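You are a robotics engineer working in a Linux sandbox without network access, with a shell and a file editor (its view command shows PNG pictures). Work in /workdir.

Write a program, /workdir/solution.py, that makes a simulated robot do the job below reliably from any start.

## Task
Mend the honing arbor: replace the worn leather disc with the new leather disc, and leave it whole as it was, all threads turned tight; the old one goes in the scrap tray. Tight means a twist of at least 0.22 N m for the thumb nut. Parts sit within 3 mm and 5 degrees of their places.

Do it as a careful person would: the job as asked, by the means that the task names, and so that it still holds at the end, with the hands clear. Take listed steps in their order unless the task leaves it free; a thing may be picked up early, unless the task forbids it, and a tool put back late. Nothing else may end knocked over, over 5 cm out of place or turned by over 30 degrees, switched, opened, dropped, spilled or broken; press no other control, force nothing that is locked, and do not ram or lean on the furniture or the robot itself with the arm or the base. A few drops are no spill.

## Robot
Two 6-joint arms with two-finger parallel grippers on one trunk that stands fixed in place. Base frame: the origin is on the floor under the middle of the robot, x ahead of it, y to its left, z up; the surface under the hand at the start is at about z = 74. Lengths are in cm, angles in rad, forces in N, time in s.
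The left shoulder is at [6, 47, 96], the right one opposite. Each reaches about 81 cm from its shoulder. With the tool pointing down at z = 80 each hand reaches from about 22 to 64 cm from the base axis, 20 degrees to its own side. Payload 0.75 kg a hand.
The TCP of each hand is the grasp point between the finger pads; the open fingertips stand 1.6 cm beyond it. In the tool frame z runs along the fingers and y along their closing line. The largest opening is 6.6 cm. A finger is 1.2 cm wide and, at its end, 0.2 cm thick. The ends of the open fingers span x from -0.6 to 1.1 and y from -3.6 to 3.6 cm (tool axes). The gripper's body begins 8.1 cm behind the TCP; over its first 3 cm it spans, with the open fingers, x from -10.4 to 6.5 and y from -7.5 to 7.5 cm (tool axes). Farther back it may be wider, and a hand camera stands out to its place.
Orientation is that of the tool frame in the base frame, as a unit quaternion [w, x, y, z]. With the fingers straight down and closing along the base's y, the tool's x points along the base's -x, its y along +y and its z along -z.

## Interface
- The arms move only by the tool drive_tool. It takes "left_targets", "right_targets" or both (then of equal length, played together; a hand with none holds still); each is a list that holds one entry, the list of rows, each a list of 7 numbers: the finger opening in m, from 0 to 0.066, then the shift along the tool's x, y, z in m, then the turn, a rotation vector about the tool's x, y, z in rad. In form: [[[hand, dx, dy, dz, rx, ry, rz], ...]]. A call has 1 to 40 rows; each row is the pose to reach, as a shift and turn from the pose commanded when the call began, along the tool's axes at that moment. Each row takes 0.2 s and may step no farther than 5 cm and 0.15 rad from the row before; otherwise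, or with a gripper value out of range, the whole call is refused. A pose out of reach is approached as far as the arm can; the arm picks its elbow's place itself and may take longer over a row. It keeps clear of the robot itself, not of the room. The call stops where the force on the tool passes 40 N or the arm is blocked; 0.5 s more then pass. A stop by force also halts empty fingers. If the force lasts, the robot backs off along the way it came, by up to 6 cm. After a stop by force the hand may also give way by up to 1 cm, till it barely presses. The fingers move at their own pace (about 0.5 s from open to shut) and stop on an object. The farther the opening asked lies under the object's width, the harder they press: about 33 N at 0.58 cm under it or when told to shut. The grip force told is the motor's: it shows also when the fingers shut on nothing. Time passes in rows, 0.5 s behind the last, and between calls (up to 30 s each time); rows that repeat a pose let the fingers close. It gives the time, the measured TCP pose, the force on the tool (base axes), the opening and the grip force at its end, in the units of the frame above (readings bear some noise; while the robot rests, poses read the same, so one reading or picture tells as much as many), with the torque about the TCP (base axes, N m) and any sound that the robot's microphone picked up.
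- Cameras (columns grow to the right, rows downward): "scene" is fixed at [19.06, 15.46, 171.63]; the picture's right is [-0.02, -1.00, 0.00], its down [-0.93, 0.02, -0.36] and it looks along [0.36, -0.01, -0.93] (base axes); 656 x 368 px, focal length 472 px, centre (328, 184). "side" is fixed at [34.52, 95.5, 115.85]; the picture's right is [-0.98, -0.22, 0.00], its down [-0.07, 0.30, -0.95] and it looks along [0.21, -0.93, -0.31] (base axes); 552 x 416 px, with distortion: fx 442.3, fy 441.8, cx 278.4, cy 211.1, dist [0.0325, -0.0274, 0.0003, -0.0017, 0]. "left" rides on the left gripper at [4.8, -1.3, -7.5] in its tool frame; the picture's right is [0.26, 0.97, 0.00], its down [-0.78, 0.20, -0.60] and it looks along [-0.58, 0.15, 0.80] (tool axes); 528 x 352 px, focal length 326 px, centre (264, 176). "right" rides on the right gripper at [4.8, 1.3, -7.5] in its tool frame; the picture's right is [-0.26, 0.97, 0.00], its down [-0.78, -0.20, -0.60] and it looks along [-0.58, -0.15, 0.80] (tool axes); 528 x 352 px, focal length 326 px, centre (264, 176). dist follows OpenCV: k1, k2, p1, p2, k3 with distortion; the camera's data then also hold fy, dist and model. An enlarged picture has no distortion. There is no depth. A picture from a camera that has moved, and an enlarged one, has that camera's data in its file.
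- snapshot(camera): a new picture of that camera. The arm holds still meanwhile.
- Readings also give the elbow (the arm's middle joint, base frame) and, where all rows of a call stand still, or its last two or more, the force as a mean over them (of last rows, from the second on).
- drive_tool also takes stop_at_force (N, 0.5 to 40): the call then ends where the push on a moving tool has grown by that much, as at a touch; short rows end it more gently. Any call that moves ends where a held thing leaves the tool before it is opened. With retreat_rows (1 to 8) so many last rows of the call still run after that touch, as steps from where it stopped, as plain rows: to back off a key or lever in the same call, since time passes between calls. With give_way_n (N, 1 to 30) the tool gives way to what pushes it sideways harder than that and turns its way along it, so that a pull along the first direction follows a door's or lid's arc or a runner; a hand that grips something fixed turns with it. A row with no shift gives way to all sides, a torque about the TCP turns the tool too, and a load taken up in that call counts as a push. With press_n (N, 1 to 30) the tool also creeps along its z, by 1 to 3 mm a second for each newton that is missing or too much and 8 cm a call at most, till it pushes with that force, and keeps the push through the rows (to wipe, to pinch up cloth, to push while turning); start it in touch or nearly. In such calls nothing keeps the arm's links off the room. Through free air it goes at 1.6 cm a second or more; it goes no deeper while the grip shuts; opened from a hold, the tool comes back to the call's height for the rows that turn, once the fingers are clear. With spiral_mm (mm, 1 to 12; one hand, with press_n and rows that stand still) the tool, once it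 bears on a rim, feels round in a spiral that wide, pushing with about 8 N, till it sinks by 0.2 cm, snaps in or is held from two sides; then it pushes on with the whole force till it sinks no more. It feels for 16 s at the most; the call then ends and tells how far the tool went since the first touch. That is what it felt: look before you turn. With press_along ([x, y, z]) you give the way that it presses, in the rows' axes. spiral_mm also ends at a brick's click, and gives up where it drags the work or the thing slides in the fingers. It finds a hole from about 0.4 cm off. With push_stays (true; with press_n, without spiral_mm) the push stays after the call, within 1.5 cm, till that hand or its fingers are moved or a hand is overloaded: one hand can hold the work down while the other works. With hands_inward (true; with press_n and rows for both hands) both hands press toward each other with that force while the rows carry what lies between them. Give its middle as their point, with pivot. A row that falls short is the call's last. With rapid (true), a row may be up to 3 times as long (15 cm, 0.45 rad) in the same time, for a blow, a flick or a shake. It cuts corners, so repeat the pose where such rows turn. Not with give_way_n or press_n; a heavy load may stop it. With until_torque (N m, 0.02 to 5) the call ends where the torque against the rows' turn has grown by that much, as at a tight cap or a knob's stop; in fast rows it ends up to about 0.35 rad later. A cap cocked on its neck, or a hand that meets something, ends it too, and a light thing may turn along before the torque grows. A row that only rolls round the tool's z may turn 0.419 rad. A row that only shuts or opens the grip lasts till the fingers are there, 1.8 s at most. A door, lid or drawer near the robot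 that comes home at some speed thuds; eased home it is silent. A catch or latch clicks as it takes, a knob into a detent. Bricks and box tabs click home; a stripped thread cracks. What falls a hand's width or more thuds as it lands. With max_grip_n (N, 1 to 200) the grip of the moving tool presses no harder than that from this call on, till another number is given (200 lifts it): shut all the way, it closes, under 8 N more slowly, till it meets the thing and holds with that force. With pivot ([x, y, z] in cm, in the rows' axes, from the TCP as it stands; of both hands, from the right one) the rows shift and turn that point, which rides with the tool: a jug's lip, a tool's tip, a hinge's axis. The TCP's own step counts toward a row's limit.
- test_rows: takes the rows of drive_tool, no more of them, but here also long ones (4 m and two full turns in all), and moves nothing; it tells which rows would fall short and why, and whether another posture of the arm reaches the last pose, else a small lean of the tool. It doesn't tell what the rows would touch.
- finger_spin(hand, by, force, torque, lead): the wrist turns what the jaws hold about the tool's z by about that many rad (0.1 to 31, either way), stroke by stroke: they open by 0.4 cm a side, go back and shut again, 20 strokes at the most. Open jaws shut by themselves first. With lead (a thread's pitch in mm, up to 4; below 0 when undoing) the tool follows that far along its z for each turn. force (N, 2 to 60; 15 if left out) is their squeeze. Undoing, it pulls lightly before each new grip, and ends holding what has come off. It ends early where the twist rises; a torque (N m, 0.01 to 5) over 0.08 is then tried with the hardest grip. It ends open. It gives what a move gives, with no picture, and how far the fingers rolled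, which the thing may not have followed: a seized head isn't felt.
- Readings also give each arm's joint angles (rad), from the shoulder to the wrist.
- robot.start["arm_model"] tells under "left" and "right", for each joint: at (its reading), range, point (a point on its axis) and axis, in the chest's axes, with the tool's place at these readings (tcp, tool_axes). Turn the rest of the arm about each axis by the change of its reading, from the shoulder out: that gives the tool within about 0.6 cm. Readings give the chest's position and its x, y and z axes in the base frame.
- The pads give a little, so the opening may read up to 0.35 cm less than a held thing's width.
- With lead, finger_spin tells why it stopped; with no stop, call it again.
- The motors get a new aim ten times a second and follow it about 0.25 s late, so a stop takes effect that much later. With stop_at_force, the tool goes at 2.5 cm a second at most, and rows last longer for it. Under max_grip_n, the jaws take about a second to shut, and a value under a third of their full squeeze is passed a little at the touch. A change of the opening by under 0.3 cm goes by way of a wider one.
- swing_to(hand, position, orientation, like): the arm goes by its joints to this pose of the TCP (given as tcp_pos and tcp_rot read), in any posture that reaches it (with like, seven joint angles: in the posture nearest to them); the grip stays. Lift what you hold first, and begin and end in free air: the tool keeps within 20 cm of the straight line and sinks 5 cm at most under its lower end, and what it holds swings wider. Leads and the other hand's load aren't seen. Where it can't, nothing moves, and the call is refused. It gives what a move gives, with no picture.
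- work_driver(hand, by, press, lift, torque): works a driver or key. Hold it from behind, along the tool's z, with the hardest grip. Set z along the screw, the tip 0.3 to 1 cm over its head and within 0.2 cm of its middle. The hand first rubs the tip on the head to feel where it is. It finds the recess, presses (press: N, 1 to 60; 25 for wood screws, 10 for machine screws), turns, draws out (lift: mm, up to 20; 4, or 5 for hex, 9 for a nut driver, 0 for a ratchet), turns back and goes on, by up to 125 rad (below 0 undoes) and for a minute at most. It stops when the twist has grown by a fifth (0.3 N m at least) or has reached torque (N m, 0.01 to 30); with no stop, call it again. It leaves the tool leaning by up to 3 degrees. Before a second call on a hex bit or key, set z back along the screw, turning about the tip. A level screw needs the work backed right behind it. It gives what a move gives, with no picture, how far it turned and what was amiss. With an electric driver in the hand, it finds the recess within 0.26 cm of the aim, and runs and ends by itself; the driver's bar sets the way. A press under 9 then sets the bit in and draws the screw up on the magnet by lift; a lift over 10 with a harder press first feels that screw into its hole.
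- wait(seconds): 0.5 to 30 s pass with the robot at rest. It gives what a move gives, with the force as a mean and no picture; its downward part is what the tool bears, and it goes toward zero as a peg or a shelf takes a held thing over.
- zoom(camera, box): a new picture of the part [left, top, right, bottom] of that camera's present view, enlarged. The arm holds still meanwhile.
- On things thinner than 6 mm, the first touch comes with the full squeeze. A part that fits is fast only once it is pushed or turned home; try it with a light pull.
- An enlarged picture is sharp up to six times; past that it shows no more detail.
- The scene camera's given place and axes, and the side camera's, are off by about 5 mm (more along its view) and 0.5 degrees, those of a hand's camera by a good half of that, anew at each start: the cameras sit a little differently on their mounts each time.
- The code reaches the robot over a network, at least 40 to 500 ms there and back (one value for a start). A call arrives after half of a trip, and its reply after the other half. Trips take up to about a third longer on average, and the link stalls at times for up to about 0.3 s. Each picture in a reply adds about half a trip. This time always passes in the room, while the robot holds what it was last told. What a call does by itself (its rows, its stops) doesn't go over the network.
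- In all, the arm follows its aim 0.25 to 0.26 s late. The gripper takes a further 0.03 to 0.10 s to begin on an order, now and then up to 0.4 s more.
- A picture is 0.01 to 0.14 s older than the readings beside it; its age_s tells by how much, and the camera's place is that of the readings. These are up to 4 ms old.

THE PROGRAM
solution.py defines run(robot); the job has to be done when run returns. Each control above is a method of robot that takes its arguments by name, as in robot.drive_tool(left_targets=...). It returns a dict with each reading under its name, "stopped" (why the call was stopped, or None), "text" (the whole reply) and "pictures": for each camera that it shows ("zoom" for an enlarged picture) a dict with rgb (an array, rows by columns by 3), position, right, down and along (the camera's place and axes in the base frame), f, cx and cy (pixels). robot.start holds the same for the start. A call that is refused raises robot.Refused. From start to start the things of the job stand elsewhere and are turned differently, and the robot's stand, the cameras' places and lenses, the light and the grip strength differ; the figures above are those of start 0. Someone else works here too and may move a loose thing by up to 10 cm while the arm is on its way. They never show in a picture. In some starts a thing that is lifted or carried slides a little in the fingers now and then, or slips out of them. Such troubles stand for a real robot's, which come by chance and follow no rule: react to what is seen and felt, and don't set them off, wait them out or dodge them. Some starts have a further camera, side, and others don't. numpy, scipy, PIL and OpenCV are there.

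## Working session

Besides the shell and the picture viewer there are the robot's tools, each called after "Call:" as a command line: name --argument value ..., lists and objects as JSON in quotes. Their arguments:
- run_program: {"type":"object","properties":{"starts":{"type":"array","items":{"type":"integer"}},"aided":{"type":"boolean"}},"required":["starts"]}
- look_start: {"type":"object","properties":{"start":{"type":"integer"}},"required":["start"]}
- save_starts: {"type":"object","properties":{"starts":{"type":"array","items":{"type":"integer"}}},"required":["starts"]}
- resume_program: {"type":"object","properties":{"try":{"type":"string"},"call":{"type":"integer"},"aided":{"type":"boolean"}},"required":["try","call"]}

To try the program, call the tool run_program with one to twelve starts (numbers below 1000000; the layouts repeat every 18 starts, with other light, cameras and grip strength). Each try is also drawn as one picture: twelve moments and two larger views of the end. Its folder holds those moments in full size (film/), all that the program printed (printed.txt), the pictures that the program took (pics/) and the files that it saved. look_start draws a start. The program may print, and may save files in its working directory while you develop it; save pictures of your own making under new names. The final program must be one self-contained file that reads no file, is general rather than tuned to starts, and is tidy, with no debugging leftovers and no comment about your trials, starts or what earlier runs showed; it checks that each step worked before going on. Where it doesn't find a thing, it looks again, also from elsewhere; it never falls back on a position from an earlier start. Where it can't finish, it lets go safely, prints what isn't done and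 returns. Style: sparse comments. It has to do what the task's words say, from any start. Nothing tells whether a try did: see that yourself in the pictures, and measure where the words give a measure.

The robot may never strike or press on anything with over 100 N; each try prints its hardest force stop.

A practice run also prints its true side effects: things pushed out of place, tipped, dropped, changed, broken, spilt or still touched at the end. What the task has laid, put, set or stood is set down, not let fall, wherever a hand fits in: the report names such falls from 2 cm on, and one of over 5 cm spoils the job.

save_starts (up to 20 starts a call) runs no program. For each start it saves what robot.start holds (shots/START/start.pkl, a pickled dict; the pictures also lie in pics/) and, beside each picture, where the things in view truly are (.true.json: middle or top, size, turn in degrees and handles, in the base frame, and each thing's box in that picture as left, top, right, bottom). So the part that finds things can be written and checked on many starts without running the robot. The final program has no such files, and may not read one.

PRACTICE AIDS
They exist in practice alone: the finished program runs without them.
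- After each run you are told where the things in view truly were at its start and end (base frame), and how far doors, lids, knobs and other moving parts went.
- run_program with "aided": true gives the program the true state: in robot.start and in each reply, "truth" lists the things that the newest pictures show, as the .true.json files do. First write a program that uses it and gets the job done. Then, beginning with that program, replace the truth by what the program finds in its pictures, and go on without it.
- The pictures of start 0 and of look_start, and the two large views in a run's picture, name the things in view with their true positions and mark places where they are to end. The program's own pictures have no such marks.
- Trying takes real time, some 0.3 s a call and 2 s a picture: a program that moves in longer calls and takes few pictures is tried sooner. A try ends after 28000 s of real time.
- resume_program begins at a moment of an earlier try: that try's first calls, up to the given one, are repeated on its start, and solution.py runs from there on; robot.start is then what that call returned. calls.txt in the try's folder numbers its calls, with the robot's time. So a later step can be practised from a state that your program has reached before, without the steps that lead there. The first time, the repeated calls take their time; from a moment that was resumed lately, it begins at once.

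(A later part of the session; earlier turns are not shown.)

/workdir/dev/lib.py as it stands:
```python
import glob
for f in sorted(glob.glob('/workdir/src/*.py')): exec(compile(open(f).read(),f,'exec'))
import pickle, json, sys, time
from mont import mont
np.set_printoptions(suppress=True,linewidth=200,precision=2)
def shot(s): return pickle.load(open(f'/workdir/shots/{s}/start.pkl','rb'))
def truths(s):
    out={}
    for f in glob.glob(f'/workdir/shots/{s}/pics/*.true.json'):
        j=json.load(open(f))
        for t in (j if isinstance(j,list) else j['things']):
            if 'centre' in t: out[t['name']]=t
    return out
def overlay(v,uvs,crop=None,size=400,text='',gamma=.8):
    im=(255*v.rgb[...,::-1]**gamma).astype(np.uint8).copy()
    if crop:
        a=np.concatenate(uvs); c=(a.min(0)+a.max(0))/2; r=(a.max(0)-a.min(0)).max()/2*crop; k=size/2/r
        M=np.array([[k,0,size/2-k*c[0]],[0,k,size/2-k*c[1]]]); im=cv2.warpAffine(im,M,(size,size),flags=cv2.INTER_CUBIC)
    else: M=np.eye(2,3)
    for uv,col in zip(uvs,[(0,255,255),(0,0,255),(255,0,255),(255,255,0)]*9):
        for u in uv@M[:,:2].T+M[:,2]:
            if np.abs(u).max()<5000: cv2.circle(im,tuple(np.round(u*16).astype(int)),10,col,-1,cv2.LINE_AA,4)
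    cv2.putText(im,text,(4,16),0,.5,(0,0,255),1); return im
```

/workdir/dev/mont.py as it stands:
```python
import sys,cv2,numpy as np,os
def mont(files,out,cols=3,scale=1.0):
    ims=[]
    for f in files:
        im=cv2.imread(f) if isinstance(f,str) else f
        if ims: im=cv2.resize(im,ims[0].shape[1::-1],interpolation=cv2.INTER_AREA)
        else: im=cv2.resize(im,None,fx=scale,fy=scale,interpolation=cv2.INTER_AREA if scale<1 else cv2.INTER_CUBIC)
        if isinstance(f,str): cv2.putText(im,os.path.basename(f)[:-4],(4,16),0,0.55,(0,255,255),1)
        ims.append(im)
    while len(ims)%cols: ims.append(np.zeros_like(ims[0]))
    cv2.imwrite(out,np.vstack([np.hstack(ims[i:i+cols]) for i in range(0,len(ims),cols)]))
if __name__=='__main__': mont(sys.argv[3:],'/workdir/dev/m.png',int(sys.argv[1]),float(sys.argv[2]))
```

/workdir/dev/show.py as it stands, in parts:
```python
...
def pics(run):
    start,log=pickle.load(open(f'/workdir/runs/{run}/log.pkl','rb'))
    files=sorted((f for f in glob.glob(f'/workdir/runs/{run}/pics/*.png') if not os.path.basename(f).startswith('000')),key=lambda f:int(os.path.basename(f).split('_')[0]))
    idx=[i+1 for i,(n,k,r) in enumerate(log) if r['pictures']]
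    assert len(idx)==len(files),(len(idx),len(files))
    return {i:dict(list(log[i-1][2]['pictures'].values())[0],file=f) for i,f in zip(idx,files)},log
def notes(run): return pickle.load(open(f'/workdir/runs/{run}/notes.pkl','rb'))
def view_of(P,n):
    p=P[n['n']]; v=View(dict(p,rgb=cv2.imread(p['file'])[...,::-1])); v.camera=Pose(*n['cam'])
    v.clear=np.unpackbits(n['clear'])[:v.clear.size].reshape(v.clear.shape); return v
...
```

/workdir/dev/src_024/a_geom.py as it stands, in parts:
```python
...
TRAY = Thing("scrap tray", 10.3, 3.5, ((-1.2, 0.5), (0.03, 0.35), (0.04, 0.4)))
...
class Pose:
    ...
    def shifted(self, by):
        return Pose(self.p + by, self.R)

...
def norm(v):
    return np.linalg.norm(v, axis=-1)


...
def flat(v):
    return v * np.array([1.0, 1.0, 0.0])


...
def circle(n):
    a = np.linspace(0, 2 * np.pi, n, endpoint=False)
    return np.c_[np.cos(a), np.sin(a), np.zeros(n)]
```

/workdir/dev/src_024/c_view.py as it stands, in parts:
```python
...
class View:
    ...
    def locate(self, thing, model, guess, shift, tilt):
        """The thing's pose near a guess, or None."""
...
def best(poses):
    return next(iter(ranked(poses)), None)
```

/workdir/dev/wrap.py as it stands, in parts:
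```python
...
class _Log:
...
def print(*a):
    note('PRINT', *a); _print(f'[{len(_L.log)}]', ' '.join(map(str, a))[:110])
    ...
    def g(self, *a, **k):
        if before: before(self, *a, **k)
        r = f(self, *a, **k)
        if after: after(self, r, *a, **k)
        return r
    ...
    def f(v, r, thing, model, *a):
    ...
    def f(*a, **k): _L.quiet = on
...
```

```bash
cd /workdir && cat src/a_geom.py src/b_models.py src/c_view.py
```

```text
"""Replace the worn leather disc of the honing arbor. Lengths are in cm, angles in rad."""
from collections import namedtuple
from contextlib import suppress
from copy import copy
from dataclasses import dataclass
from functools import cached_property, partial
from itertools import product

import cv2
import numpy as np
from scipy.spatial.transform import Rotation

UP = np.array([0.0, 0.0, 1.0])
DOWN = np.diag([-1.0, 1.0, -1.0])
TABLE = 74.0
TRUNK = 16.0
TABLE_TONE = np.float32([-0.7, -0.21, -0.09])
BOARD_TONE = (-0.6, 0.25), (0.03, 0.25), (0.14, 0.35)
BRASS_TONE = (-2.5, 0.8), (0.05, 1.0), (-3.0, -0.1)
OPEN = 6.6
TIP = np.array([0.25, 0.0, 1.71])
# Corners of the hand in its own frame: fingers, rail, camera, the block behind, wrist and, last, the pads.
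HAND = np.array([[x, side * y, z] for side in np.linspace(-1, 1, 5) for x, y, z in (
    (2.5, 5, -5), (-2.5, 5, -5), (3, 7.5, -7), (-3, 7.5, -7), (7, 2, -6.5), (-7, 4.5, -10), (-11, 4.5, -9),
    (-12.5, 4.5, -12), (3, 4, -14), (4, 4, -20), (-4, 4, -20))] + [[0.25, 3.6, 0], [0.25, -3.6, 0]])
SPINDLE_TOP = 14.9
SPINDLE_STEP = 13.3
BORE = 0.52
HUB = 0.6
LOBE = np.pi / 3
THREAD = 0.9
LEAD = 0.15 / (2 * np.pi)
TIGHT = 0.22


@dataclass(frozen=True)
class Thing:
    """tone bounds its brightness, redness and blueness, as logarithms relative to the table's."""
    name: str
    radius: float
    height: float
    tone: tuple = ()
    seat: float = 0.0
    chamfer: float = 0.12
    core: float = 0.0
    grip: float = 2.3

    @property
    def middle(self):
        return (self.height + HUB * (self is NUT)) / 2

    def spot(self, pose):
        return flat(pose.apply(UP * self.middle)) + UP * TABLE

    def flipped(self, pose):
        return Pose(pose.apply(UP * self.height), pose.R @ DOWN, pose.score)

    def facing(self, pose, way):
        """All parts but the nut have like faces; this takes the one toward that way as the top."""
        return pose if self is NUT or pose.axis @ way > 0 else self.flipped(pose)

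    def resting(self, p, R):
        """Its pose with these axes on a level surface, its middle over the point p of that."""
        tilt = angle(R[:, 2], UP)
        ends = np.array([self.middle, self.middle - self.height])
        return Pose(p + UP * (max(ends * np.cos(tilt)) + self.radius * np.sin(tilt)) - R[:, 2] * self.middle, R)


ARBOR = Thing("arbor", 7.5, 15.3, ((-1.5, 0.4), (0.4, 1.5), (-0.1, 0.4)))
TRAY = Thing("scrap tray", 10.3, 3.5, ((-1.2, 0.5), (0.03, 0.35), (0.04, 0.4)))
REEDED = Thing("reeded disc", 2.9, 1.8, seat=5.2, chamfer=0.3)
WORN = Thing("worn leather disc", 2.8, 2.0, ((-2.0, -0.15), (-0.3, 0.25), (-0.3, 0.2)), 8.6, core=1.58)
NEW = Thing("new leather disc", 2.8, 2.0, ((-0.9, 0.7), (0.33, 1.0), (-0.8, -0.1)), 8.6, core=1.58)
FELT = Thing("felt disc", 2.4, 1.8, ((-0.35, 1.2), (0.08, 0.4), (-0.1, 0.2)), 10.6, 0.25, grip=2.25)
FLANGE = Thing("flange", 1.9, 1.1, ((-2.0, 1.0), (0.03, 0.4), (0.0, 0.4)), 12.4, 0.08, grip=2.0)
NUT = Thing("thumb nut", 1.7, 1.8, ((-2.5, -0.3), (0.03, 0.4), (0.0, 0.4)), 13.5, 0.05, core=1.0)


class Trouble(Exception):
    """A step did not work."""


@dataclass
class Pose:
    p: np.ndarray
    R: np.ndarray
    score: float = 0.0

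    def __matmul__(self, other):
        return Pose(self.p + self.R @ other.p, self.R @ other.R)

    def inverse(self):
        return Pose(-self.R.T @ self.p, self.R.T)

    def apply(self, points):
        return points @ self.R.T + self.p

    def shifted(self, by):
        return Pose(self.p + by, self.R)

    @property
    def axis(self):
        return self.R[:, 2]


def upright(p, yaw=0.0):
    return Pose(np.array(p, float), rotation(UP * yaw))


def righted(pose, height=SPINDLE_TOP):
    """The pose set upright about the point at that height on its axis."""
    return Pose(pose.apply(UP * height) - UP * height, rotation(UP * heading(pose.R[:, 0])), pose.score)


def is_tipped(pose):
    return pose.axis[2] < 0.6


def norm(v):
    return np.linalg.norm(v, axis=-1)


def unit(v):
    return v / np.maximum(norm(v), 1e-9)[..., None]


def rotation(vector):
    return cv2.Rodrigues(np.array(vector, float))[0]


def rotation_vector(R):
    w = np.array([R[2, 1] - R[1, 2], R[0, 2] - R[2, 0], R[1, 0] - R[0, 1]]) / 2
    return unit(w) * np.arctan2(norm(w), (np.trace(R) - 1) / 2)


def angle(a, b):
    return np.arctan2(norm(np.cross(a, b)), a @ b)


def aligning(a, b, most=np.pi):
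    """The least rotation that takes direction a toward direction b."""
    return rotation(unit(np.cross(a, b)) * min(angle(a, b), most))


def flat(v):
    return v * np.array([1.0, 1.0, 0.0])


def heading(v):
    return np.arctan2(v[1], v[0])


def wrap(a, period=2 * np.pi):
    return (a + period / 2) % period - period / 2


def circle(n):
    a = np.linspace(0, 2 * np.pi, n, endpoint=False)
    return np.c_[np.cos(a), np.sin(a), np.zeros(n)]


# ---- Outlines. A model maps the eye's place to the visible edge points and their tangents.

def ring(radius, z, n, eye=None, side=0):
    out = circle(n)
    if side:
        out = out[side * (out @ eye - radius) > 0]
    return out * radius + UP * z, np.cross(UP, out)


def lobes(z, eye, side, span):
    a = (np.arange(6)[:, None] * LOBE + np.linspace(-span, span, 11) * LOBE).ravel()

    def at(a):
        r = 1.455 + 0.31 * np.abs(np.cos(3 * a))
        return np.c_[r * np.cos(a), r * np.sin(a), np.full(len(a), z)]

    points, tangents = at(a), unit(at(a + 1e-3) - at(a))
    facing = side * np.sum((eye - points) * np.cross(tangents, UP), axis=1) > 0
    facing &= side * (unit(points * [1, 1, 0]) @ unit(eye * [1, 1, 0])) > -0.1
    return points[facing], tangents[facing]


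def unhidden(edges, eye, cylinders):
    points, tangents = (np.concatenate(a) for a in zip(*edges))
    rays, seen = eye - points, np.ones(len(points), bool)
    nearest = -np.sum(points[:, :2] * rays[:, :2], axis=1) / np.sum(rays[:, :2] ** 2, axis=1)
    for radius, low, high in cylinders:
        enter = np.maximum((low - points[:, 2]) / rays[:, 2], 0)
        leave = (high - points[:, 2]) / rays[:, 2]
        closest = points + np.clip(nearest, enter, leave)[:, None] * rays
        seen &= (leave <= enter) | (norm(closest[:, :2]) > radius - 0.02)
    return points[seen], tangents[seen]


def flanks(radius, low, high, eye):
    turn = np.arccos(radius / norm(flat(eye)))
    points = [rotation(UP * side * turn) @ unit(flat(eye)) * radius + UP * z
              for side in (-1, 1) for z in np.linspace(low, high, 8)[1:-1]]
    return np.array(points), np.tile(UP, (len(points), 1))


def part_edges(part, eye, z=0.0):
    radius, top = part.radius - 0.025, z + part.height
    low, high = z + (HUB if part is NUT else part.chamfer), top - part.chamfer
    slope = (eye[2] - np.clip(eye[2], low, high)) / max(norm(flat(eye)) - radius, 0.1)
    edge_on = abs(slope) < 0.7
    edges = [flanks(radius, low, high, eye)] if edge_on else []
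    for end, rim, facing in ((top, high, slope), (z, low, -slope)):
        if facing > 0.2:
            edges.append(ring(BORE, end, 24))
        if part is NUT:
            edges.append(lobes(rim, eye, -1, 0.42) if facing > 0 else lobes(rim, eye, 1, 0.3))
            if end == z and facing > -0.4:
                edges.append(ring(part.core, end, 40, eye, int(facing <= 0.2)))
        elif part is FLANGE:
            if facing > 0 or edge_on:
                edges.append(ring(radius, rim, 80, eye, int(facing <= 0)))
        else:
            edges.append(ring(radius, rim, 80, eye, -1 if facing > 0 else 1))
            if part.core and facing > 0.2:
                edges.append(ring(part.core, end, 40))
    return edges


def part_model(part):
    return lambda eye: unhidden(part_edges(part, eye), eye, [])


def arbor_model(stack, rise):
    """rise: how far the top part stands above its seat."""
    def model(eye):
        edges = [ring(ARBOR.radius - 0.05, 1.4, 140, eye, -1), ring(ARBOR.radius, 0.15, 140, eye, 1)]
        solids = [(REEDED.radius, REEDED.seat, REEDED.seat + REEDED.height), (0.5, 0, SPINDLE_TOP)]
        for part in stack:
            z = part.seat + rise * (part is stack[-1])
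            edges += part_edges(part, eye, z)
            solids.append((part.radius, z, z + part.height - part.chamfer))
        if not stack:
            edges += part_edges(REEDED, eye, REEDED.seat)[1:] + [ring(1.2, WORN.seat - 0.05, 40, eye, -1)]
        if solids[-1][2] <= SPINDLE_TOP:
            edges.append(ring(0.39, SPINDLE_TOP, 24))
        return unhidden(edges, eye, solids)
    return model


def finger_lines(width, side):
    """Start, direction and length of the three edges that outline a fingertip."""
    flip, y = np.array([1, side, 1]), width / 2 + 0.02
    return [(flip * [-0.267, y, TIP[2]], flip * [-0.245, 0.05, -1], 2.3),
            (flip * [-0.267, y, TIP[2]], flip * [1.0, 0, 0], 1.04),
            (flip * [0.77, y + 0.08, TIP[2]], flip * [0.245, 0.32, -1], 2.0)]


def finger_model(width):
    edges = [(start + np.linspace(0.15, length - 0.15, 12)[:, None] * way, np.tile(way, (12, 1)))
             for side in (-1, 1) for start, way, length in finger_lines(width, side)]
    return lambda eye: unhidden(edges, eye, [])


def tray_model(eye):
    """The rim, and the foot of the far walls."""
    edges = []
    for out, half, length in zip(circle(4), (8.0, 6.5) * 2, (5.0, 6.5) * 2):
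        along = np.cross(UP, out)
        for inset, z, n in [(0.1, TRAY.height, 20)] + [(0.5, 0.6, 10)] * int(eye @ out < 0):
            middle = out * (half - inset) + UP * z
            edges.append((middle + np.linspace(-length, length, n)[:, None] * along, np.tile(along, (n, 1))))
    return unhidden(edges, eye, [])


def colours(thing, pose, eye):
    """Points that show a thing's colours, each set with the bounds of its tone."""
    if thing is TRAY:
        return [(np.array(list(product(np.linspace(-6.5, 6.5, 9), np.linspace(-5, 5, 7), [3.0]))), thing.tone)]
    if not is_tipped(pose):
        radius, z = (6.0, 1.8) if thing is ARBOR else (0.8 if thing is NUT else 0.8 * thing.radius, thing.height)
        return [(circle(32) * radius + UP * z, thing.tone)]
    tinged_by_table = np.array(thing.tone) - [[0.3, 0], [0.12, 0], [0.05, 0]]
    patches = [(ring(0.85 * thing.radius, thing.middle, 32, eye, 1)[0], tinged_by_table)]
    if thing is NUT and eye[2] < 0.2 * norm(eye):
        patches.append((ring(0.8, 0.15, 24, eye, 1)[0], BRASS_TONE))
    return patches


def turned(thing, pose):
    """The pose at as many turns as it takes to match the nut's lobes."""
    return [pose @ upright([0, 0, 0], i * LOBE / 3) for i in range(3 if thing in (NUT, ARBOR) else 1)]


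def attitudes(thing, fallen):
    """The ways in which a thing may lie: as it is set down, or else after a fall."""
    if not fallen:
        return [rotation(UP * yaw) for yaw in (np.arange(0, np.pi, 0.13) if thing is TRAY else [0])]
    if thing in (ARBOR, TRAY):
        return []
    leaning, on_edge = [rotation(way * 0.5) for way in circle(8)], [rotation(way * np.pi / 2) for way in circle(20)]
    return leaning + (on_edge + [DOWN] if thing is NUT else on_edge[:10])


# ---- Pictures

class View:
    MARGIN = 70

    def __init__(self, picture):
        u, _, v = np.linalg.svd(np.column_stack([picture[k] for k in ("right", "down", "along")]))
        self.camera = Pose(np.array(picture["position"], float), u @ v)
        self.tool = None
        self.f, self.centre = picture["f"], np.array([picture["cx"], picture["cy"]]) - 0.5
        self.rgb = np.asarray(picture["rgb"], np.float32) / 255
        lab = cv2.cvtColor(self.rgb, cv2.COLOR_RGB2Lab) * np.float32([1, 1.5, 1.5])
        self.lab = cv2.GaussianBlur(lab, (0, 0), 0.8)
        self.size = np.array(lab.shape[1::-1])
        self.clear = np.zeros(lab.shape[:2], np.uint8)
        self.clear[3:-3, 3:-3] = 1

    def pixels(self, points):
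        local = (points - self.camera.p) @ self.camera.R
        return local[..., :2] / np.maximum(local[..., 2:], 0.1) * self.f + self.centre

    def cells(self, uv):
        uv = np.clip(np.round(uv), 0, self.size - 1).astype(int)
        return uv[..., 1], uv[..., 0]

    def shows(self, uv):
        return self.clear[self.cells(uv)] > 0

    def cover(self, points):
        """Leave out the part of the picture behind the hull of these points."""
        hull = cv2.convexHull(np.round(self.pixels(points)).astype(np.int32))
        cv2.fillConvexPoly(self.clear, hull, 0)
        cv2.polylines(self.clear, [hull], True, 0, 7)

    @cached_property
    def tones(self):
        red, green, blue = np.log(cv2.GaussianBlur(self.rgb, (0, 0), 1.2) + 0.02).transpose(2, 0, 1)
        tones = np.dstack([green, red - green, blue - green]) - TABLE_TONE
        for _ in range(2):
            sample = tones[::4, ::4][is_table(tones[::4, ::4])]
            tones -= np.median(sample, axis=0) if len(sample) > 50 else 0
        return tones

    def bare(self, points):
        """Whether the empty table is seen at or behind these points."""
        uv = self.pixels(points)
        return self.shows(uv) & is_table(self.tones[self.cells(uv)])

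    def looks_flat(self, points):
        """Whether the table or a blue-grey board is seen behind these points, so that nothing stands there."""
        uv = self.pixels(points)
        return self.bare(points) | self.shows(uv) & within(self.tones[self.cells(uv)], BOARD_TONE)

    def tones_at(self, points):
        uv = self.pixels(points)
        return self.tones[self.cells(uv[self.shows(uv)])]

    def sees_face(self, pose):
        return abs(pose.axis @ unit(self.camera.p - pose.p)) > 0.3

    def tone_fits(self, thing, pose):
        patches = colours(thing, pose, pose.inverse().apply(self.camera.p))
        samples = [within(self.tones_at(pose.apply(points)), tone) for points, tone in patches]
        return all(len(sample) >= 4 and sample.mean() >= 0.5 for sample in samples)

    def lies_free(self, thing, pose):
        """Tells a thing from a drawing or a larger patch of its colour, by what is round it."""
        axes = self.camera.R if is_tipped(pose) else np.eye(3)
        tones = self.tones_at(pose.apply(UP * thing.middle * is_tipped(pose)) + circle(24) @ axes.T * (thing.radius + 1.5))
        if len(tones) < 8:
            return False
        if thing is TRAY:
            return is_table(tones).mean() > 0.6
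        ground = is_table(tones) | within(tones, BOARD_TONE) | within(tones, ARBOR.tone)
        return ground.mean() > 0.52 or (thing in (ARBOR, NEW) and not is_tipped(pose) and np.median(tones[:, 0]) < 0.25)

    @cached_property
    def edges(self):
        """Edge strength from 0 to 1, for eight directions of the edge's normal."""
        gx, gy = (cv2.Sobel(self.lab, cv2.CV_32F, i, 1 - i, scale=1 / 8) for i in (1, 0))
        xx, xy, yy = (np.einsum("ijk,ijk->ij", a, b) for a, b in ((gx, gx), (gx, gy), (gy, gy)))
        maps = []
        for c, s, _ in circle(16)[:8].tolist():
            across = np.abs(c * c * xx + 2 * c * s * xy + s * s * yy)
            strength = np.clip((np.sqrt(across) - 1.5 * np.sqrt(np.abs(xx + yy - across))) / 3, 0, 1)
            strength = cv2.GaussianBlur(cv2.dilate(strength, np.ones((3, 3))), (0, 0), 1.5)
            maps.append(np.pad(np.where(self.clear, strength, np.float32(0.2)), self.MARGIN, constant_values=0.2))
        return maps

    def outline(self, model, pose):
        points, tangents = model(pose.inverse().apply(self.camera.p))
        uv = self.pixels(pose.apply(points))
        along = unit(self.pixels(pose.apply(points + 0.01 * tangents)) - uv)
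        return points, uv, along[:, ::-1] * [1, -1]

    def slide(self, model, pose, reach):
        """Shift the pose at its height, by up to about reach, to where its outline fits best."""
        points, uv, normals = self.outline(model, pose)
        sight = pose.apply(points).mean(axis=0) - self.camera.p
        depth = sight @ self.camera.axis
        r = int(np.clip(reach * self.f / max(depth, 1), 2, self.MARGIN))
        total = np.zeros((2 * r + 1, 2 * r + 1), np.float32)
        inside = np.all((uv >= 0) & (uv < self.size), axis=1)
        bins = np.round(np.arctan2(normals[inside, 1], normals[inside, 0]) * 8 / np.pi).astype(int) % 8
        for k, row, col in zip(bins, *np.add(self.cells(uv[inside]), self.MARGIN)):
            total += self.edges[k][row - r:row + r + 1, col - r:col + r + 1]
        shift = np.array(np.unravel_index(total.argmax(), total.shape))[::-1] - r
        ray = sight + self.camera.R[:, :2] @ shift * depth / self.f
        return Pose(pose.p + ray * sight[2] / ray[2] - sight, pose.R, total.max() / len(uv))

    def nearest_edges(self, uv, normals, reach):
        steps = np.arange(-reach - 1, reach + 1.1, 0.5)
        at = (uv[:, None] + steps[:, None] * normals[:, None]).astype(np.float32)
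        profile = cv2.remap(self.lab, at[..., 0], at[..., 1], cv2.INTER_CUBIC, borderMode=cv2.BORDER_REPLICATE)
        slope = norm(profile[:, 2:] - profile[:, :-2])
        a, b, c, steps = slope[:, :-2], slope[:, 1:-1], slope[:, 2:], steps[2:-2]
        merit = np.where((b >= a) & (b > c), np.sqrt(b) * np.exp(-(steps / reach) ** 2), 0)
        peak = np.arange(len(uv)), merit.argmax(axis=1)
        a, b, c, found = a[peak], b[peak], c[peak], merit[peak] > 0
        offset = np.where(found, steps[peak[1]] + 0.25 * (a - c) / np.minimum(a - 2 * b + c, -1e-6), 0)
        return uv + offset[:, None] * normals, found * np.clip((b - 0.7) / 2, 0, 1)

    def fit(self, model, guess, spread, reaches=(14, 10, 6, 4, 3, 2), in_sight=0.5):
        """Pull the outline onto the picture's edges. spread: how far the guess may be off, in shift and turn."""
        spread, x = np.array(spread, float), np.zeros(6)

        def posed(x):
            return Pose(guess.p + x[:3], rotation(x[3:]) @ guess.R)

        def misfit(x):
            return np.sum((self.pixels(posed(x).apply(points)) - goals) * normals, axis=1)

        for reach in reaches:
            outline = self.outline(model, posed(x))
            points, uv, normals = (a[self.shows(outline[1])] for a in outline)
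            if len(points) < 0.3 * len(outline[0]):
                return Pose(guess.p, guess.R)
            goals, contrast = self.nearest_edges(uv, normals, reach)
            for _ in range(3):
                error = misfit(x)
                jacobian = np.column_stack([(misfit(x + 1e-4 * e) - error) / 1e-4 for e in np.eye(6)])
                weighted = jacobian.T * contrast / (1 + (error / (0.3 * reach)) ** 2) ** 2 / (0.5 * reach) ** 2
                x -= np.linalg.solve(weighted @ jacobian + np.diag(spread ** -2), weighted @ error + x / spread ** 2)
        result = posed(x)
        matched = np.sum(np.minimum(3 * contrast, 1) * (np.abs(misfit(x)) < 1.2))
        result.score = matched / max(len(points), in_sight * len(outline[0]))
        return result

    def evidence(self, model, fit):
        """Compares the fits of different models: the more of an outline is found, the more it counts."""
        return (fit.score - 0.6) * self.shows(self.outline(model, fit)[1]).sum() if fit else -np.inf

    def locate(self, thing, model, guess, shift, tilt):
        """The thing's pose near a guess, or None."""
        starts = turned(thing, guess)
        if tilt > 0.2:
            starts += [Pose(start.p, rotation(way * tilt) @ start.R) for start in starts for way in circle(4)]
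        spread = [*np.ones(3) * shift, tilt, tilt, 0.2]
        fits = [self.fit(model, self.slide(model, start, 1.5 * spread[0]), spread) for start in starts]
        known = thing is ARBOR or 0.1 < spread[0] < 1
        return best(fit for fit in fits if fit.score > 0.5 and (known or self.tone_fits(thing, fit)))

    def recognise(self, part, guess, plausible):
        """A loose part's pose near a guess, whichever way it lies, or None."""
        model = part_model(part)
        seen = self.locate(part, model, guess, 2, 0.25)
        if not seen or seen.score < 0.88:
            guesses = [part.resting(part.spot(guess), R) for fallen in (False, True) for R in attitudes(part, fallen)]
            fits = [self.locate(part, model, guess, [2, 2, 0.5], 0.2) for guess in guesses]
            seen = best([seen] + [fit for fit in fits if fit and self.lies_free(part, fit) and plausible(fit)])
        if seen and seen.score > (0.62 if self.sees_face(seen) else 0.75):
            return part.facing(seen, UP)

    def search(self, thing, model, plausible, fallen=False):
        """The thing's pose anywhere on the table, or None."""
        def likely(pose):
            return self.sees_face(pose) and self.tone_fits(thing, pose) and self.lies_free(thing, pose) and plausible(pose)

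        spots, around = table_grid(5.0), np.vstack([circle(16) * r for r in (1, 2.2, 3.5, thing.radius)]) + UP * 1.5
        guesses, fits = [], []
        for spot in spots[self.shows(self.pixels(spots))]:
            if within(self.tones_at(spot + around), thing.tone).sum() > 1:
                slid = (self.slide(model, thing.resting(spot, R), 3.5) for R in attitudes(thing, fallen))
                guesses += ranked(filter(likely, slid))[:2]
        for guess in ranked(guesses)[:12]:
            tilt = 0.06 if thing.radius > 5 else 0.2
            fits += [self.fit(model, self.slide(model, start, 1), [2, 2, 1, tilt, tilt, 0.2], (8, 6, 4, 3, 2), 1)
                     for start in turned(thing, guess)]
        seen = best(fit for fit in fits if fit.score > (0.72 if thing.radius > 5 else 0.76 + 0.02 * fallen) and likely(fit)
                    and abs(fit.p[2] - thing.resting(UP * TABLE, fit.R).p[2]) < 3.5)
        if fallen:
            return seen
        if not seen or seen.score < 0.9:
            seen = best([seen, self.search(thing, model, plausible, True)])
        return righted(seen, thing.height) if seen and seen.axis[2] > 0.93 else seen


def within(tones, bounds):
    low, high = np.array(bounds).T
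    return np.all((tones > low) & (tones < high), axis=-1)


def is_table(tones):
    return (np.abs(tones[..., 0] + 0.1) < 0.6) & (norm(tones[..., 1:]) < 0.14)


def table_grid(step):
    return np.array([[x, y, TABLE] for x in np.arange(20, 80, step) for y in np.arange(-70, 70, step)])


def ranked(poses):
    return sorted(filter(None, poses), key=lambda pose: -pose.score)


def best(poses):
    return next(iter(ranked(poses)), None)
```

```bash
cd /workdir && ls && cat nt && cat dev/pp.py dev/show.py dev/calls.py && cat dev/wrap.py && ls -d */024* 2>/dev/null
```

```text
build.sh
dev
nt
pics
runs
shots
solution.py
src
start0
#!/bin/bash
# nt RUN lo hi [exclude-regex]
awk -F'[][ ]' -v lo=$2 -v hi=$3 '$2>=lo && $2<=hi' /workdir/runs/$1/notes.txt | grep -v -E "${4:-^\$}" | sed 's/mid \[[^]]*\] //; s/ lags.*//; s/ leather disc//; s/locate/loc/; s/thumb //; s/scrap //; s/ disc//' | cut -c1-${5:-140}
# usage: pp.py RUN:N[:crop] ...
from show import *
ims=[]
for a in sys.argv[1:]:
    run,i=a.split(':')[:2]; i=int(i); run=run.replace('_','_start'); P,_=pics(run); i=min(k for k in P if k>=i); ns=[n for n in notes(run) if n['n']==i and len(n['uv'])]
    v=View(dict(P[i],rgb=cv2.imread(P[i]['file'])[...,::-1]))
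    ims.append(overlay(v,[n['uv'] for n in ns],None,300,f'{run[9:]}:{i} '+' '.join(f"{n['thing'][:3]} {n['score']*n['ok']:.2f}" for n in ns)))
mont(ims,'/workdir/dev/m.png',min(len(ims),3 if len(ims)!=4 else 2),1 if len(ims)<7 else .8)
# usage: show.py RUN [lo hi] [thing-substring] [crop]
from lib import *
import os
def pics(run):
    start,log=pickle.load(open(f'/workdir/runs/{run}/log.pkl','rb'))
    files=sorted((f for f in glob.glob(f'/workdir/runs/{run}/pics/*.png') if not os.path.basename(f).startswith('000')),key=lambda f:int(os.path.basename(f).split('_')[0]))
    idx=[i+1 for i,(n,k,r) in enumerate(log) if r['pictures']]
    assert len(idx)==len(files),(len(idx),len(files))
    return {i:dict(list(log[i-1][2]['pictures'].values())[0],file=f) for i,f in zip(idx,files)},log
def notes(run): return pickle.load(open(f'/workdir/runs/{run}/notes.pkl','rb'))
def view_of(P,n):
    p=P[n['n']]; v=View(dict(p,rgb=cv2.imread(p['file'])[...,::-1])); v.camera=Pose(*n['cam'])
    v.clear=np.unpackbits(n['clear'])[:v.clear.size].reshape(v.clear.shape); return v
THINGS={t.name:t for t in (ARBOR,TRAY,WORN,NEW,FELT,FLANGE,NUT)}
if __name__=='__main__':
    ims=[]; lo,hi=int(sys.argv[2]),int(sys.argv[3]); sub=sys.argv[4] if len(sys.argv)>4 else ''; crop=float(sys.argv[5]) if len(sys.argv)>5 else None
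    for run in sys.argv[1].split(','):
        P,_=pics(run); N=[n for n in notes(run) if lo<=n['n']<=hi and sub in n['thing']]
        for i in sorted({n['n'] for n in N}|({i for i in P if lo<=i<=hi} if not sub else set())):
            ns=[n for n in N if n['n']==i and len(n['uv'])]
            if crop and not ns: continue
            v=View(dict(P[i],rgb=cv2.imread(P[i]['file'])[...,::-1]))
            ims.append(overlay(v,[n['uv'] for n in ns],crop,300,f'{run[9:]}:{i} '+' '.join(f"{n['thing'][:3]} {n['score']*n['ok']:.2f}" for n in ns)))
    print(len(ims)); ims=ims[:20 if crop else 12]
    mont(ims,'/workdir/dev/m.png',min(len(ims),5 if crop else 3),1 if crop or len(ims)<7 else .8)
import pickle,numpy as np,sys
np.set_printoptions(suppress=True,precision=3,linewidth=200)
s,log=pickle.load(open(f'/workdir/runs/{sys.argv[1]}/log.pkl','rb')); h=sys.argv[4] if len(sys.argv)>4 else 'left'
for i in range(int(sys.argv[2]),int(sys.argv[3])+1):
    n,k,r=log[i-1]
    if h+'_tcp_pos' in r:
        rows=k.get(h+'_targets',[[[0]*7]])[0]
        o=f"{i} {n[:2]} n{len(rows)} o{rows[-1][0]*100:.1f} {r[h+'_tcp_pos']} F{r[h+'_wrist_force']} Mz{r[h+'_moment'][2]} w{r[h+'_gripper_width']} q{[round(x*1000) for x in np.array(r[h+'_joint angles'])[[0,1,3,4,5]]]} r{r[h+'_joint angles'][6]:.1f} {'STOP' if r['stopped'] else ''}"
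    else: o=f"{i} pic "+' '.join(f"{t['name'][:5]}{t['centre']} y{t['yaw']:.0f} t{t['tilt']}" for t in r.get('truth',[]) if t['name'] in('thumb nut','arbor foot'))
    print(o.replace(',',''))


import pickle as _pickle, time as _time, traceback as _tb
class _Log:
    def __init__(s, robot):
        s._r = robot; s.start = robot.start; s.Refused = robot.Refused; s.log = []; s.truth = {}; s.notes = []; s.t = 0; s.quiet = False; s.lines = []; s._upd(robot.start)
    def _upd(s, r):
        for t in r.get('truth', []):
            if 'centre' in t: s.truth[t['name']] = t
        s.t = r.get('time', s.t)
    def __getattr__(s, name):
        def call(**k):
            if s.t > _LIMIT: raise SystemError('time limit')
            r = getattr(s._r, name)(**k); s._upd(r); s.log.append((name, k, dict(r, pictures={c: {a: b for a, b in p.items() if a != 'rgb'} for c, p in r['pictures'].items()})))
            if r['stopped']: note('STOP', name, r['stopped'])
            snd = [l for l in r['text'].split('\n') if 'sound' in l.lower() or 'microph' in l.lower()]
            if snd: note('SOUND', snd)
            return r
        return call
_L = None; _LIMIT = 1600
def note(*a):
    _L.lines.append(f'[{len(_L.log)} {_L.t:.0f}s] ' + ' '.join(f'{x:.3f}' if isinstance(x, float) else str(x) for x in a))
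_print = print
def print(*a):
    note('PRINT', *a); _print(f'[{len(_L.log)}]', ' '.join(map(str, a))[:110])
_NAMES = {'arbor': 'arbor foot', 'new leather disc': 'leather disc'}
def tr(*things):
    names = [_NAMES.get(t.name, t.name) for t in things]
    _L.lines[-1] += ' | true ' + ' '.join(f"{_L.truth[n]['centre']} y{_L.truth[n]['yaw']:.0f} t{_L.truth[n]['tilt']}" for n in names if n in _L.truth)
def ps(p): return p and f'{np.round(p.p,2)} tilt {np.round(np.degrees(p.axis[:2]),1)} s {p.score:.2f}'
def _hook(cls, name, after=None, before=None):
    f = getattr(cls, name)
    def g(self, *a, **k):
        if before: before(self, *a, **k)
        r = f(self, *a, **k)
        if after: after(self, r, *a, **k)
        return r
    setattr(cls, name, g)
def _seen(tag):
    def f(v, r, thing, model, *a):
        if tag == 'search':
            if len(a) > 1: return
            a = ()
        if tag == 'recognise': model, a = part_model(thing), (model,)
        elif _L.quiet: return
        pose = r or (a[0] if a else None)
        if not pose: _L.notes.append(dict(kind=tag, n=v.n, thing=thing.name, ok=False, score=0, uv=[], cam=(v.camera.p, v.camera.R), clear=np.packbits(v.clear)))
        else:
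            uv = v.outline(model, pose)[1]
            _L.notes.append(dict(kind=tag, n=v.n, thing=thing.name, ok=bool(r), p=pose.p, R=pose.R, score=pose.score, uv=uv[v.shows(uv)].astype(np.float32),
                                 cam=(v.camera.p, v.camera.R), clear=np.packbits(v.clear), guess=a and (a[0].p, a[0].R, *a[1:]), stack=[t.name for t in _L.job.stack]))
        note(tag, thing.name, ps(r), *(['mid', np.round(r.apply(UP * (SPINDLE_TOP if thing is ARBOR else thing.height / 2)), 2)] if r else [])); tr(thing)
    return f
_hook(View, '__init__', lambda v, r, p: setattr(v, 'n', len(_L.log)))
def _quiet(on):
    def f(*a, **k): _L.quiet = on
    return f
_hook(View, 'recognise', _quiet(False), _quiet(True)); _hook(View, 'recognise', _seen('recognise'))
_hook(Job, 'dip', lambda j, r, aim, below: (note('dip', r is not None and r - aim, 'aim', aim - j.places[ARBOR].p, 'hold', j.arm.hold.p), tr(j.arm.part, ARBOR)))
_hook(Job, 'slide_down', lambda j, r, seat: note('seat', j.arm.held.p[2] - seat))
_hook(Arm, 'wiggle', lambda s, r, shift: note('  wiggle', s.held.p))
_hook(Job, 'turn_nut', lambda j, r, *a, **k: note('  turn', r, j.arm.roll, 'rise', j.rise, 'twist', j.arm.twist, 'w', j.arm.width))
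_hook(Job, 'is_on_spindle', lambda j, r, part: note('on_spindle', part.name, r, j.rise))
_hook(View, 'locate', _seen('locate')); _hook(View, 'search', _seen('search'))
_hook(Job, '__init__', lambda j, r, robot: setattr(_L, 'job', j))
_hook(Arm, 'move', lambda s, r, *p, **k: note('  move', s.name[0], np.round(p[-1].p, 1), 'err', np.round(s.position - p[-1].p, 2), 'lean', round(np.degrees(angle(s.pose.axis, -UP))), 'q', s.q[3:]))
def _nb(s, step, free=True): s._q0 = s.q.copy()
_hook(Arm, 'nudge', lambda s, r, step, free=True: note('  nudge', np.round(step[[1,3,4]] * 1000, 1), 'got', np.round((s.q - s._q0)[:5] * 1000, 1), 'lags', np.round(s.lags[:, [1,3,4]].T.ravel() * 1000)), _nb)
_hook(Arm, 'trim', lambda s, r, goal, point=TIP, **k: note('  trim', np.round(s.pose.apply(point) - goal, 2)))
_hook(Arm, 'grip', lambda s, r, o, **k: note('  grip', float(o), s.width))
_hook(Arm, 'level', lambda s, r, *a: note('  skew', np.degrees(rotation_vector(s.skew)), 'mount', s.mount.p - s.given_mount.p, s.mount.score))
_hook(Job, 'grasps', lambda s, r, *a: note('  grasps', len(r), *[f'{k[0].name[0]}({k[1]:.2f} {k[2]:.1f}){r[k]:.1f}' for k in sorted(r, key=r.get)[:2]]))
for _n in ('survey', 'take_off', 'put_on', 'tighten', 'scrap', 'withdraw', 'park', 'pick_up', 'set_down', 'thread_on'):
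    _hook(Job, _n, None, lambda s, *a, _n=_n: note('==', _n, *[x.name for x in a if hasattr(x, 'name')]))
_run = run
def run(robot):
    global _L
    _L = _Log(robot); t0 = _time.time(); np.set_printoptions(suppress=True, precision=2, linewidth=200)
    try: _run(_L)
    except Exception: note(_tb.format_exc()); _print(_tb.format_exc()[-300:])
    finally:
        _pickle.dump((robot.start, _L.log), open('log.pkl', 'wb')); _pickle.dump(_L.notes, open('notes.pkl', 'wb'))
        open('notes.txt', 'w').write('\n'.join(' '.join(l.split()).replace('[ ', '[') if '\n' not in l else l for l in _L.lines) + '\n')
        _print('real', round(_time.time() - t0), 'cpu', round(_time.process_time()), 'sim', _L.t)
runs/024_start211
runs/024_start212
runs/024_start217
runs/024_start220
runs/024_start221
runs/024_start232
runs/024_start234
runs/024_start241
runs/024_start242
runs/024_start246
runs/024_start251
runs/024_start254
```

```bash
cd /workdir && for r in 024_start217 024_start246; do n=$(grep -n '== scrap' runs/$r/notes.txt | tail -1 | sed 's/.*\[\([0-9]*\) .*/\1/'); echo $r $n; ./nt $r $n 9999 'nudge|withdraw|search.*None|trim' 170 | tail -22; done
```

```text
024_start217 274
[277 491s] skew [-0.35 0.93 -0. ] mount [-0. -0.05 0.2 ] 1.0
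[278 494s] move r [32.4 -1.2 76.4] err [0.15 -0. -0.03] lean 0 q [0. 1.03 -0.5 ]
[279 494s] loc worn [32.35 -1.45 74.03] tilt [0. 0.2] s 0.94 | true [32.7, -1.9, 75.0] y-78 t0
[280 495s] grip 4.300 5.290
[281 497s] move r [32.5 -1.2 79.3] err [0.03 -0.11 -0.63] lean 1 q [0. 1.09 -0.5 ]
[282 497s] loc worn [32.51 -1.54 76.41] tilt [0.1 0.5] s 0.88 | true [32.8, -2.0, 77.4] y-77 t1
[283 502s] move r [44. -14.6 84.5] err [0.09 -0.26 0.03] lean 0 q [0. 1.13 0.04]
[284 502s] loc worn [43.94 -14.99 82.2 ] tilt [-0.1 0.3] s 1.00 | true [44.1, -15.4, 83.2] y-128 t0
[284 502s] loc tray [46.83 -12.81 73.9 ] tilt [0.2 0.4] s 0.68 | true [49.9, -13.3, 75.7] y-95 t0
[285 504s] move r [42.5 -13.8 84.5] err [0.07 -0.09 -0.3 ] lean 0 q [0.01 1.11 0.03]
[286 504s] loc worn [42.4 -14.04 81.86] tilt [0.2 0.3] s 0.95 | true [42.5, -14.4, 82.9] y-126 t1
[286 504s] loc tray [46.54 -12.78 73.88] tilt [0.1 0.4] s 0.70 | true [49.9, -13.3, 75.7] y-95 t0
[287 506s] move r [46.7 -12.6 82.7] err [0.12 -0.03 -0.11] lean 0 q [0.01 1.18 -0. ]
[287 506s] == set_down right
[288 509s] move r [46.7 -12.6 76.2] err [0.33 0.01 0.45] lean 1 q [0.01 1.04 -0.01]
[289 511s] grip 6.600 6.610
[290 514s] move r [45.1 -14.3 81.7] err [0.03 -0.01 -0.52] lean 0 q [0.01 1.07 -0.01]
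[291 514s] recognise worn [46.48 -12.55 74.43] tilt [-0.4 -0. ] s 0.99 | true [46.6, -12.9, 75.4] y-125 t0
[292 516s] move r [42.2 -13.8 84.5] err [-0.08 -0.07 -0.36] lean 0 q [0. 1.11 0.04]
[293 516s] loc tray [45.9 -12.5 73.9] tilt [0.2 0.4] s 0.65 | true [49.2, -13.0, 75.7] y-95 t0
[294 516s] loc worn [46.43 -12.56 74.45] tilt [-0.3 -0. ] s 0.97 | true [46.6, -12.9, 75.4] y-125 t0
[295 520s] move r [29.9 -39.6 103. ] err [0.01 -0.03 0.12] lean 0 q [0.01 1.45 -0.01]
024_start246 243
[246 461s] recognise worn [30.72 -4.37 74.25] tilt [3.6 0.2] s 0.99 | true [30.8, -3.5, 75.0] y-165 t0
[246 461s] skew [-2.97 -2.06 -0. ] mount [-0.23 -0.48 0.45] 1.0
[247 464s] move r [31.2 -4.1 76.6] err [-0.13 -0.2 -0.17] lean 1 q [0.06 1.03 -0.56]
[249 465s] loc worn [31.08 -4.18 74.33] tilt [0.3 -0.1] s 0.95 | true [30.8, -3.5, 75.0] y-165 t0
[250 467s] grip 4.300 5.310
[251 469s] move r [31.2 -4. 79.5] err [-0.04 -0.04 -0.3 ] lean 0 q [0.06 1.09 -0.55]
[252 469s] loc worn [31.15 -4.12 77.06] tilt [0.5 -0.4] s 0.89 | true [30.9, -3.5, 77.7] y-165 t0
[253 474s] move r [42.6 -18.5 84.5] err [0.06 0.07 -0.01] lean 0 q [0.06 1.12 -0.01]
[254 474s] loc worn [42.61 -18.46 82.39] tilt [-0.1 -0.5] s 0.97 | true [42.5, -18.0, 83.2] y142 t0
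[254 474s] loc tray [46.46 -17.32 74.04] tilt [0. 0.1] s 0.66 | true [50.2, -16.1, 75.7] y-83 t0
[255 476s] move r [46.5 -17.3 82.5] err [-0.03 0. -0.06] lean 1 q [0.06 1.18 -0.05]
[255 476s] == set_down right
[256 479s] move r [46.5 -17.3 76. ] err [0.51 0.3 1.1 ] lean 1 q [0.06 1.04 -0.05]
[257 480s] grip 6.600 6.600
[258 483s] move r [45. -18.5 82. ] err [0.02 0.03 -0.28] lean 1 q [0.06 1.08 -0.05]
[259 483s] recognise worn [46.59 -17.13 74.58] tilt [0. 0.1] s 0.97 | true [46.5, -16.6, 75.4] y146 t0
[260 486s] move r [42.1 -18.1 84.5] err [-0.05 0.09 0.09] lean 0 q [0.06 1.12 -0.01]
[261 486s] loc tray [48.88 -17.01 74.05] tilt [-0.4 -0.3] s 0.60 | true [49.5, -16.0, 75.7] y-83 t0
[262 488s] move r [44.4 -17.7 84.5] err [-0.03 -0.07 -0.11] lean 0 q [0.06 1.17 -0.01]
[263 488s] loc tray [49.37 -16.82 74.04] tilt [-0.1 -0. ] s 0.96 | true [49.5, -16.0, 75.7] y-83 t0
[264 488s] loc worn [46.49 -17.17 74.64] tilt [-0.1 0.1] s 0.97 | true [46.5, -16.6, 75.4] y146 t0
[265 492s] move r [29.9 -39.6 103. ] err [0.06 0. 0.32] lean 0 q [0.05 1.5 -0.05]
```

```bash
cd /workdir/dev && grep -h 'tray' ../runs/024_start217/notes.txt ../runs/024_start246/notes.txt | cut -c1-170; python3 pp.py 024_217:284 024_217:286 024_217:293 024_246:254 024_246:261 024_246:263
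```

```text
[16 17s] search scrap tray [49.23 -12.57 73.7 ] tilt [0. 0.] s 0.88 mid [49.23 -12.57 75.45] | true [49.9, -13.3, 75.7] y-95 t0
[16 17s] search scrap tray [48.82 -12.45 73.6 ] tilt [0. 0.] s 0.93 mid [48.82 -12.45 75.35] | true [49.9, -13.3, 75.7] y-95 t0
[16 17s] search scrap tray None | true [49.9, -13.3, 75.7] y-95 t0
[16 17s] search scrap tray [48.41 -13.72 73.61] tilt [0. 0.] s 0.94 mid [48.41 -13.72 75.36] | true [49.9, -13.3, 75.7] y-95 t0
[284 502s] locate scrap tray [46.83 -12.81 73.9 ] tilt [0.2 0.4] s 0.68 mid [46.83 -12.79 75.65] | true [49.9, -13.3, 75.7] y-95 t0
[286 504s] locate scrap tray [46.54 -12.78 73.88] tilt [0.1 0.4] s 0.70 mid [46.55 -12.77 75.63] | true [49.9, -13.3, 75.7] y-95 t0
[293 516s] locate scrap tray [45.9 -12.5 73.9] tilt [0.2 0.4] s 0.65 mid [45.91 -12.49 75.65] | true [49.2, -13.0, 75.7] y-95 t0
[16 17s] search scrap tray [47.07 -17.78 73.61] tilt [0. 0.] s 0.91 mid [47.07 -17.78 75.36] | true [50.2, -16.1, 75.7] y-83 t0
[16 17s] search scrap tray None | true [50.2, -16.1, 75.7] y-83 t0
[16 17s] search scrap tray None | true [50.2, -16.1, 75.7] y-83 t0
[16 17s] search scrap tray None | true [50.2, -16.1, 75.7] y-83 t0
[254 474s] locate scrap tray [46.46 -17.32 74.04] tilt [0. 0.1] s 0.66 mid [46.46 -17.32 75.79] | true [50.2, -16.1, 75.7] y-83 t0
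[261 486s] locate scrap tray [48.88 -17.01 74.05] tilt [-0.4 -0.3] s 0.60 mid [48.86 -17.02 75.8 ] | true [49.5, -16.0, 75.7] y-83 t0
[263 488s] locate scrap tray [49.37 -16.82 74.04] tilt [-0.1 -0. ] s 0.96 mid [49.37 -16.82 75.79] | true [49.5, -16.0, 75.7] y-83 t0
```

View /workdir/dev/m.png

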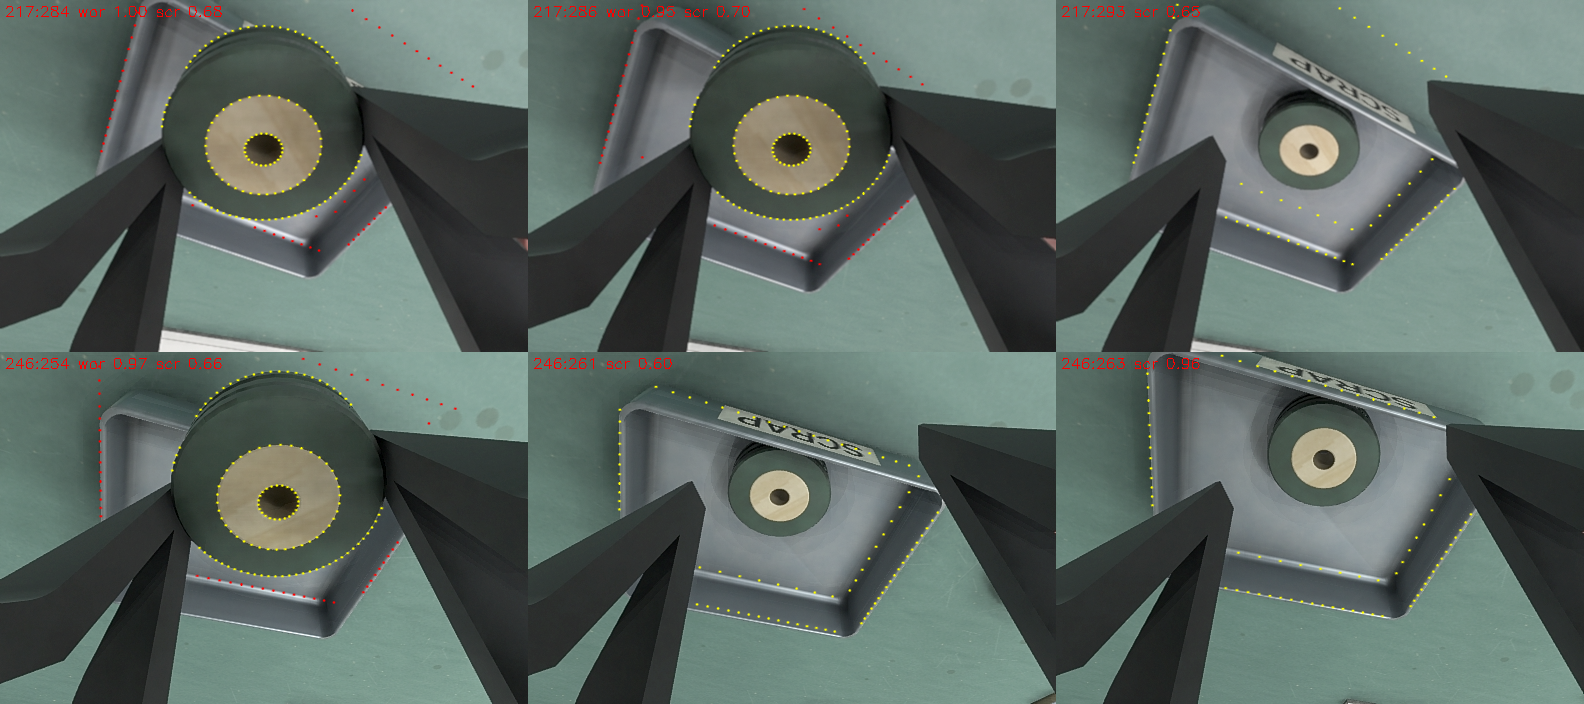

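```bash
cd /workdir/dev && cat lib.py | head -30; cat > t57.py <<'E'
from show import *
from multiprocessing import Pool
def one(run):
    try: P,log=pics(run); N=notes(run)
    except Exception as e: return []
    out=[]
    for n in N:
        if n['thing']=='scrap tray' and n['kind']=='locate':
            v=view_of(P,n); g=Pose(*n['guess'][:2])
            tr=[t for t in log[n['n']-1][2].get('truth',[]) if t['name']=='scrap tray']
            if not tr: continue
            c=np.array(tr[0]['centre'])
            res=[]
            for off in [np.zeros(3)]+list(circle(4)*3):
              gg=g.shifted(off)
              a=v.locate(TRAY,tray_model,gg,[3,3,.15],.015)
              fits=[v.locate(TRAY,tray_model,gg.shifted(o),[1.5,1.5,.15],.015) for o in [np.zeros(3),*circle(6)*2.5]]
              b=best(fits)
              wrong=best(f for f in fits if f and norm(flat(f.p-c))>2)
              res.append([(norm(flat(x.p-c)),x.score) if x else (9,0) for x in (a,b,wrong)])
            out.append((run,n['n'],np.array(res)))
    return out
runs=[os.path.basename(r) for k in ('018','022','023','024') for r in sorted(glob.glob(f'/workdir/runs/{k}_*'))]
with Pool(8) as p: R=sum(p.map(one,runs),[])
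np.set_printoptions(precision=2,suppress=True,linewidth=200)
A=np.array([r[2] for r in R]); print(A.shape)
for k,name in enumerate(('old','new')):
    e,s=A[:,:,k,0],A[:,:,k,1]
    print(name,'wrong',((e>2)&(s>0)).sum(0),'max wrong score',np.sort(s[e>2])[-8:],'none',(s==0).sum(0),'min right',np.sort(s[:,0][e[:,0]<=2])[:14])
print(np.sort(A[:,:,2,1].ravel())[-10:])
for r in R:
    if r[2][0,1,1]<0.8 or r[2][0,1,0]>1.5: print(r[0],r[1],r[2][0].ravel())
E
nproc; time python3 t57.py
```

```text
import glob
for f in sorted(glob.glob('/workdir/src/*.py')): exec(compile(open(f).read(),f,'exec'))
import pickle, json, sys, time
from mont import mont
np.set_printoptions(suppress=True,linewidth=200,precision=2)
def shot(s): return pickle.load(open(f'/workdir/shots/{s}/start.pkl','rb'))
def truths(s):
    out={}
    for f in glob.glob(f'/workdir/shots/{s}/pics/*.true.json'):
        j=json.load(open(f))
        for t in (j if isinstance(j,list) else j['things']):
            if 'centre' in t: out[t['name']]=t
    return out
def overlay(v,uvs,crop=None,size=400,text='',gamma=.8):
    im=(255*v.rgb[...,::-1]**gamma).astype(np.uint8).copy()
    if crop:
        a=np.concatenate(uvs); c=(a.min(0)+a.max(0))/2; r=(a.max(0)-a.min(0)).max()/2*crop; k=size/2/r
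        M=np.array([[k,0,size/2-k*c[0]],[0,k,size/2-k*c[1]]]); im=cv2.warpAffine(im,M,(size,size),flags=cv2.INTER_CUBIC)
    else: M=np.eye(2,3)
    for uv,col in zip(uvs,[(0,255,255),(0,0,255),(255,0,255),(255,255,0)]*9):
        for u in uv@M[:,:2].T+M[:,2]:
            if np.abs(u).max()<5000: cv2.circle(im,tuple(np.round(u*16).astype(int)),10,col,-1,cv2.LINE_AA,4)
    cv2.putText(im,text,(4,16),0,.5,(0,0,255),1); return im
2multiprocessing.pool.RemoteTraceback: 
"""
Traceback (most recent call last):
  File "/workdir/dev/t57.py", line 12, in one
    c=np.array(tr[0]['centre'])
               ~~~~~^^^^^^^^^^
KeyError: 'centre'
"""

The above exception was the direct cause of the following exception:

Traceback (most recent call last):
  File "/workdir/dev/t57.py", line 24, in <module>
    with Pool(8) as p: R=sum(p.map(one,runs),[])
                             ~~~~~^^^^^^^^^^
KeyError: 'centre'

real	0m1.205s
user	0m1.877s
sys	0m0.258s
```

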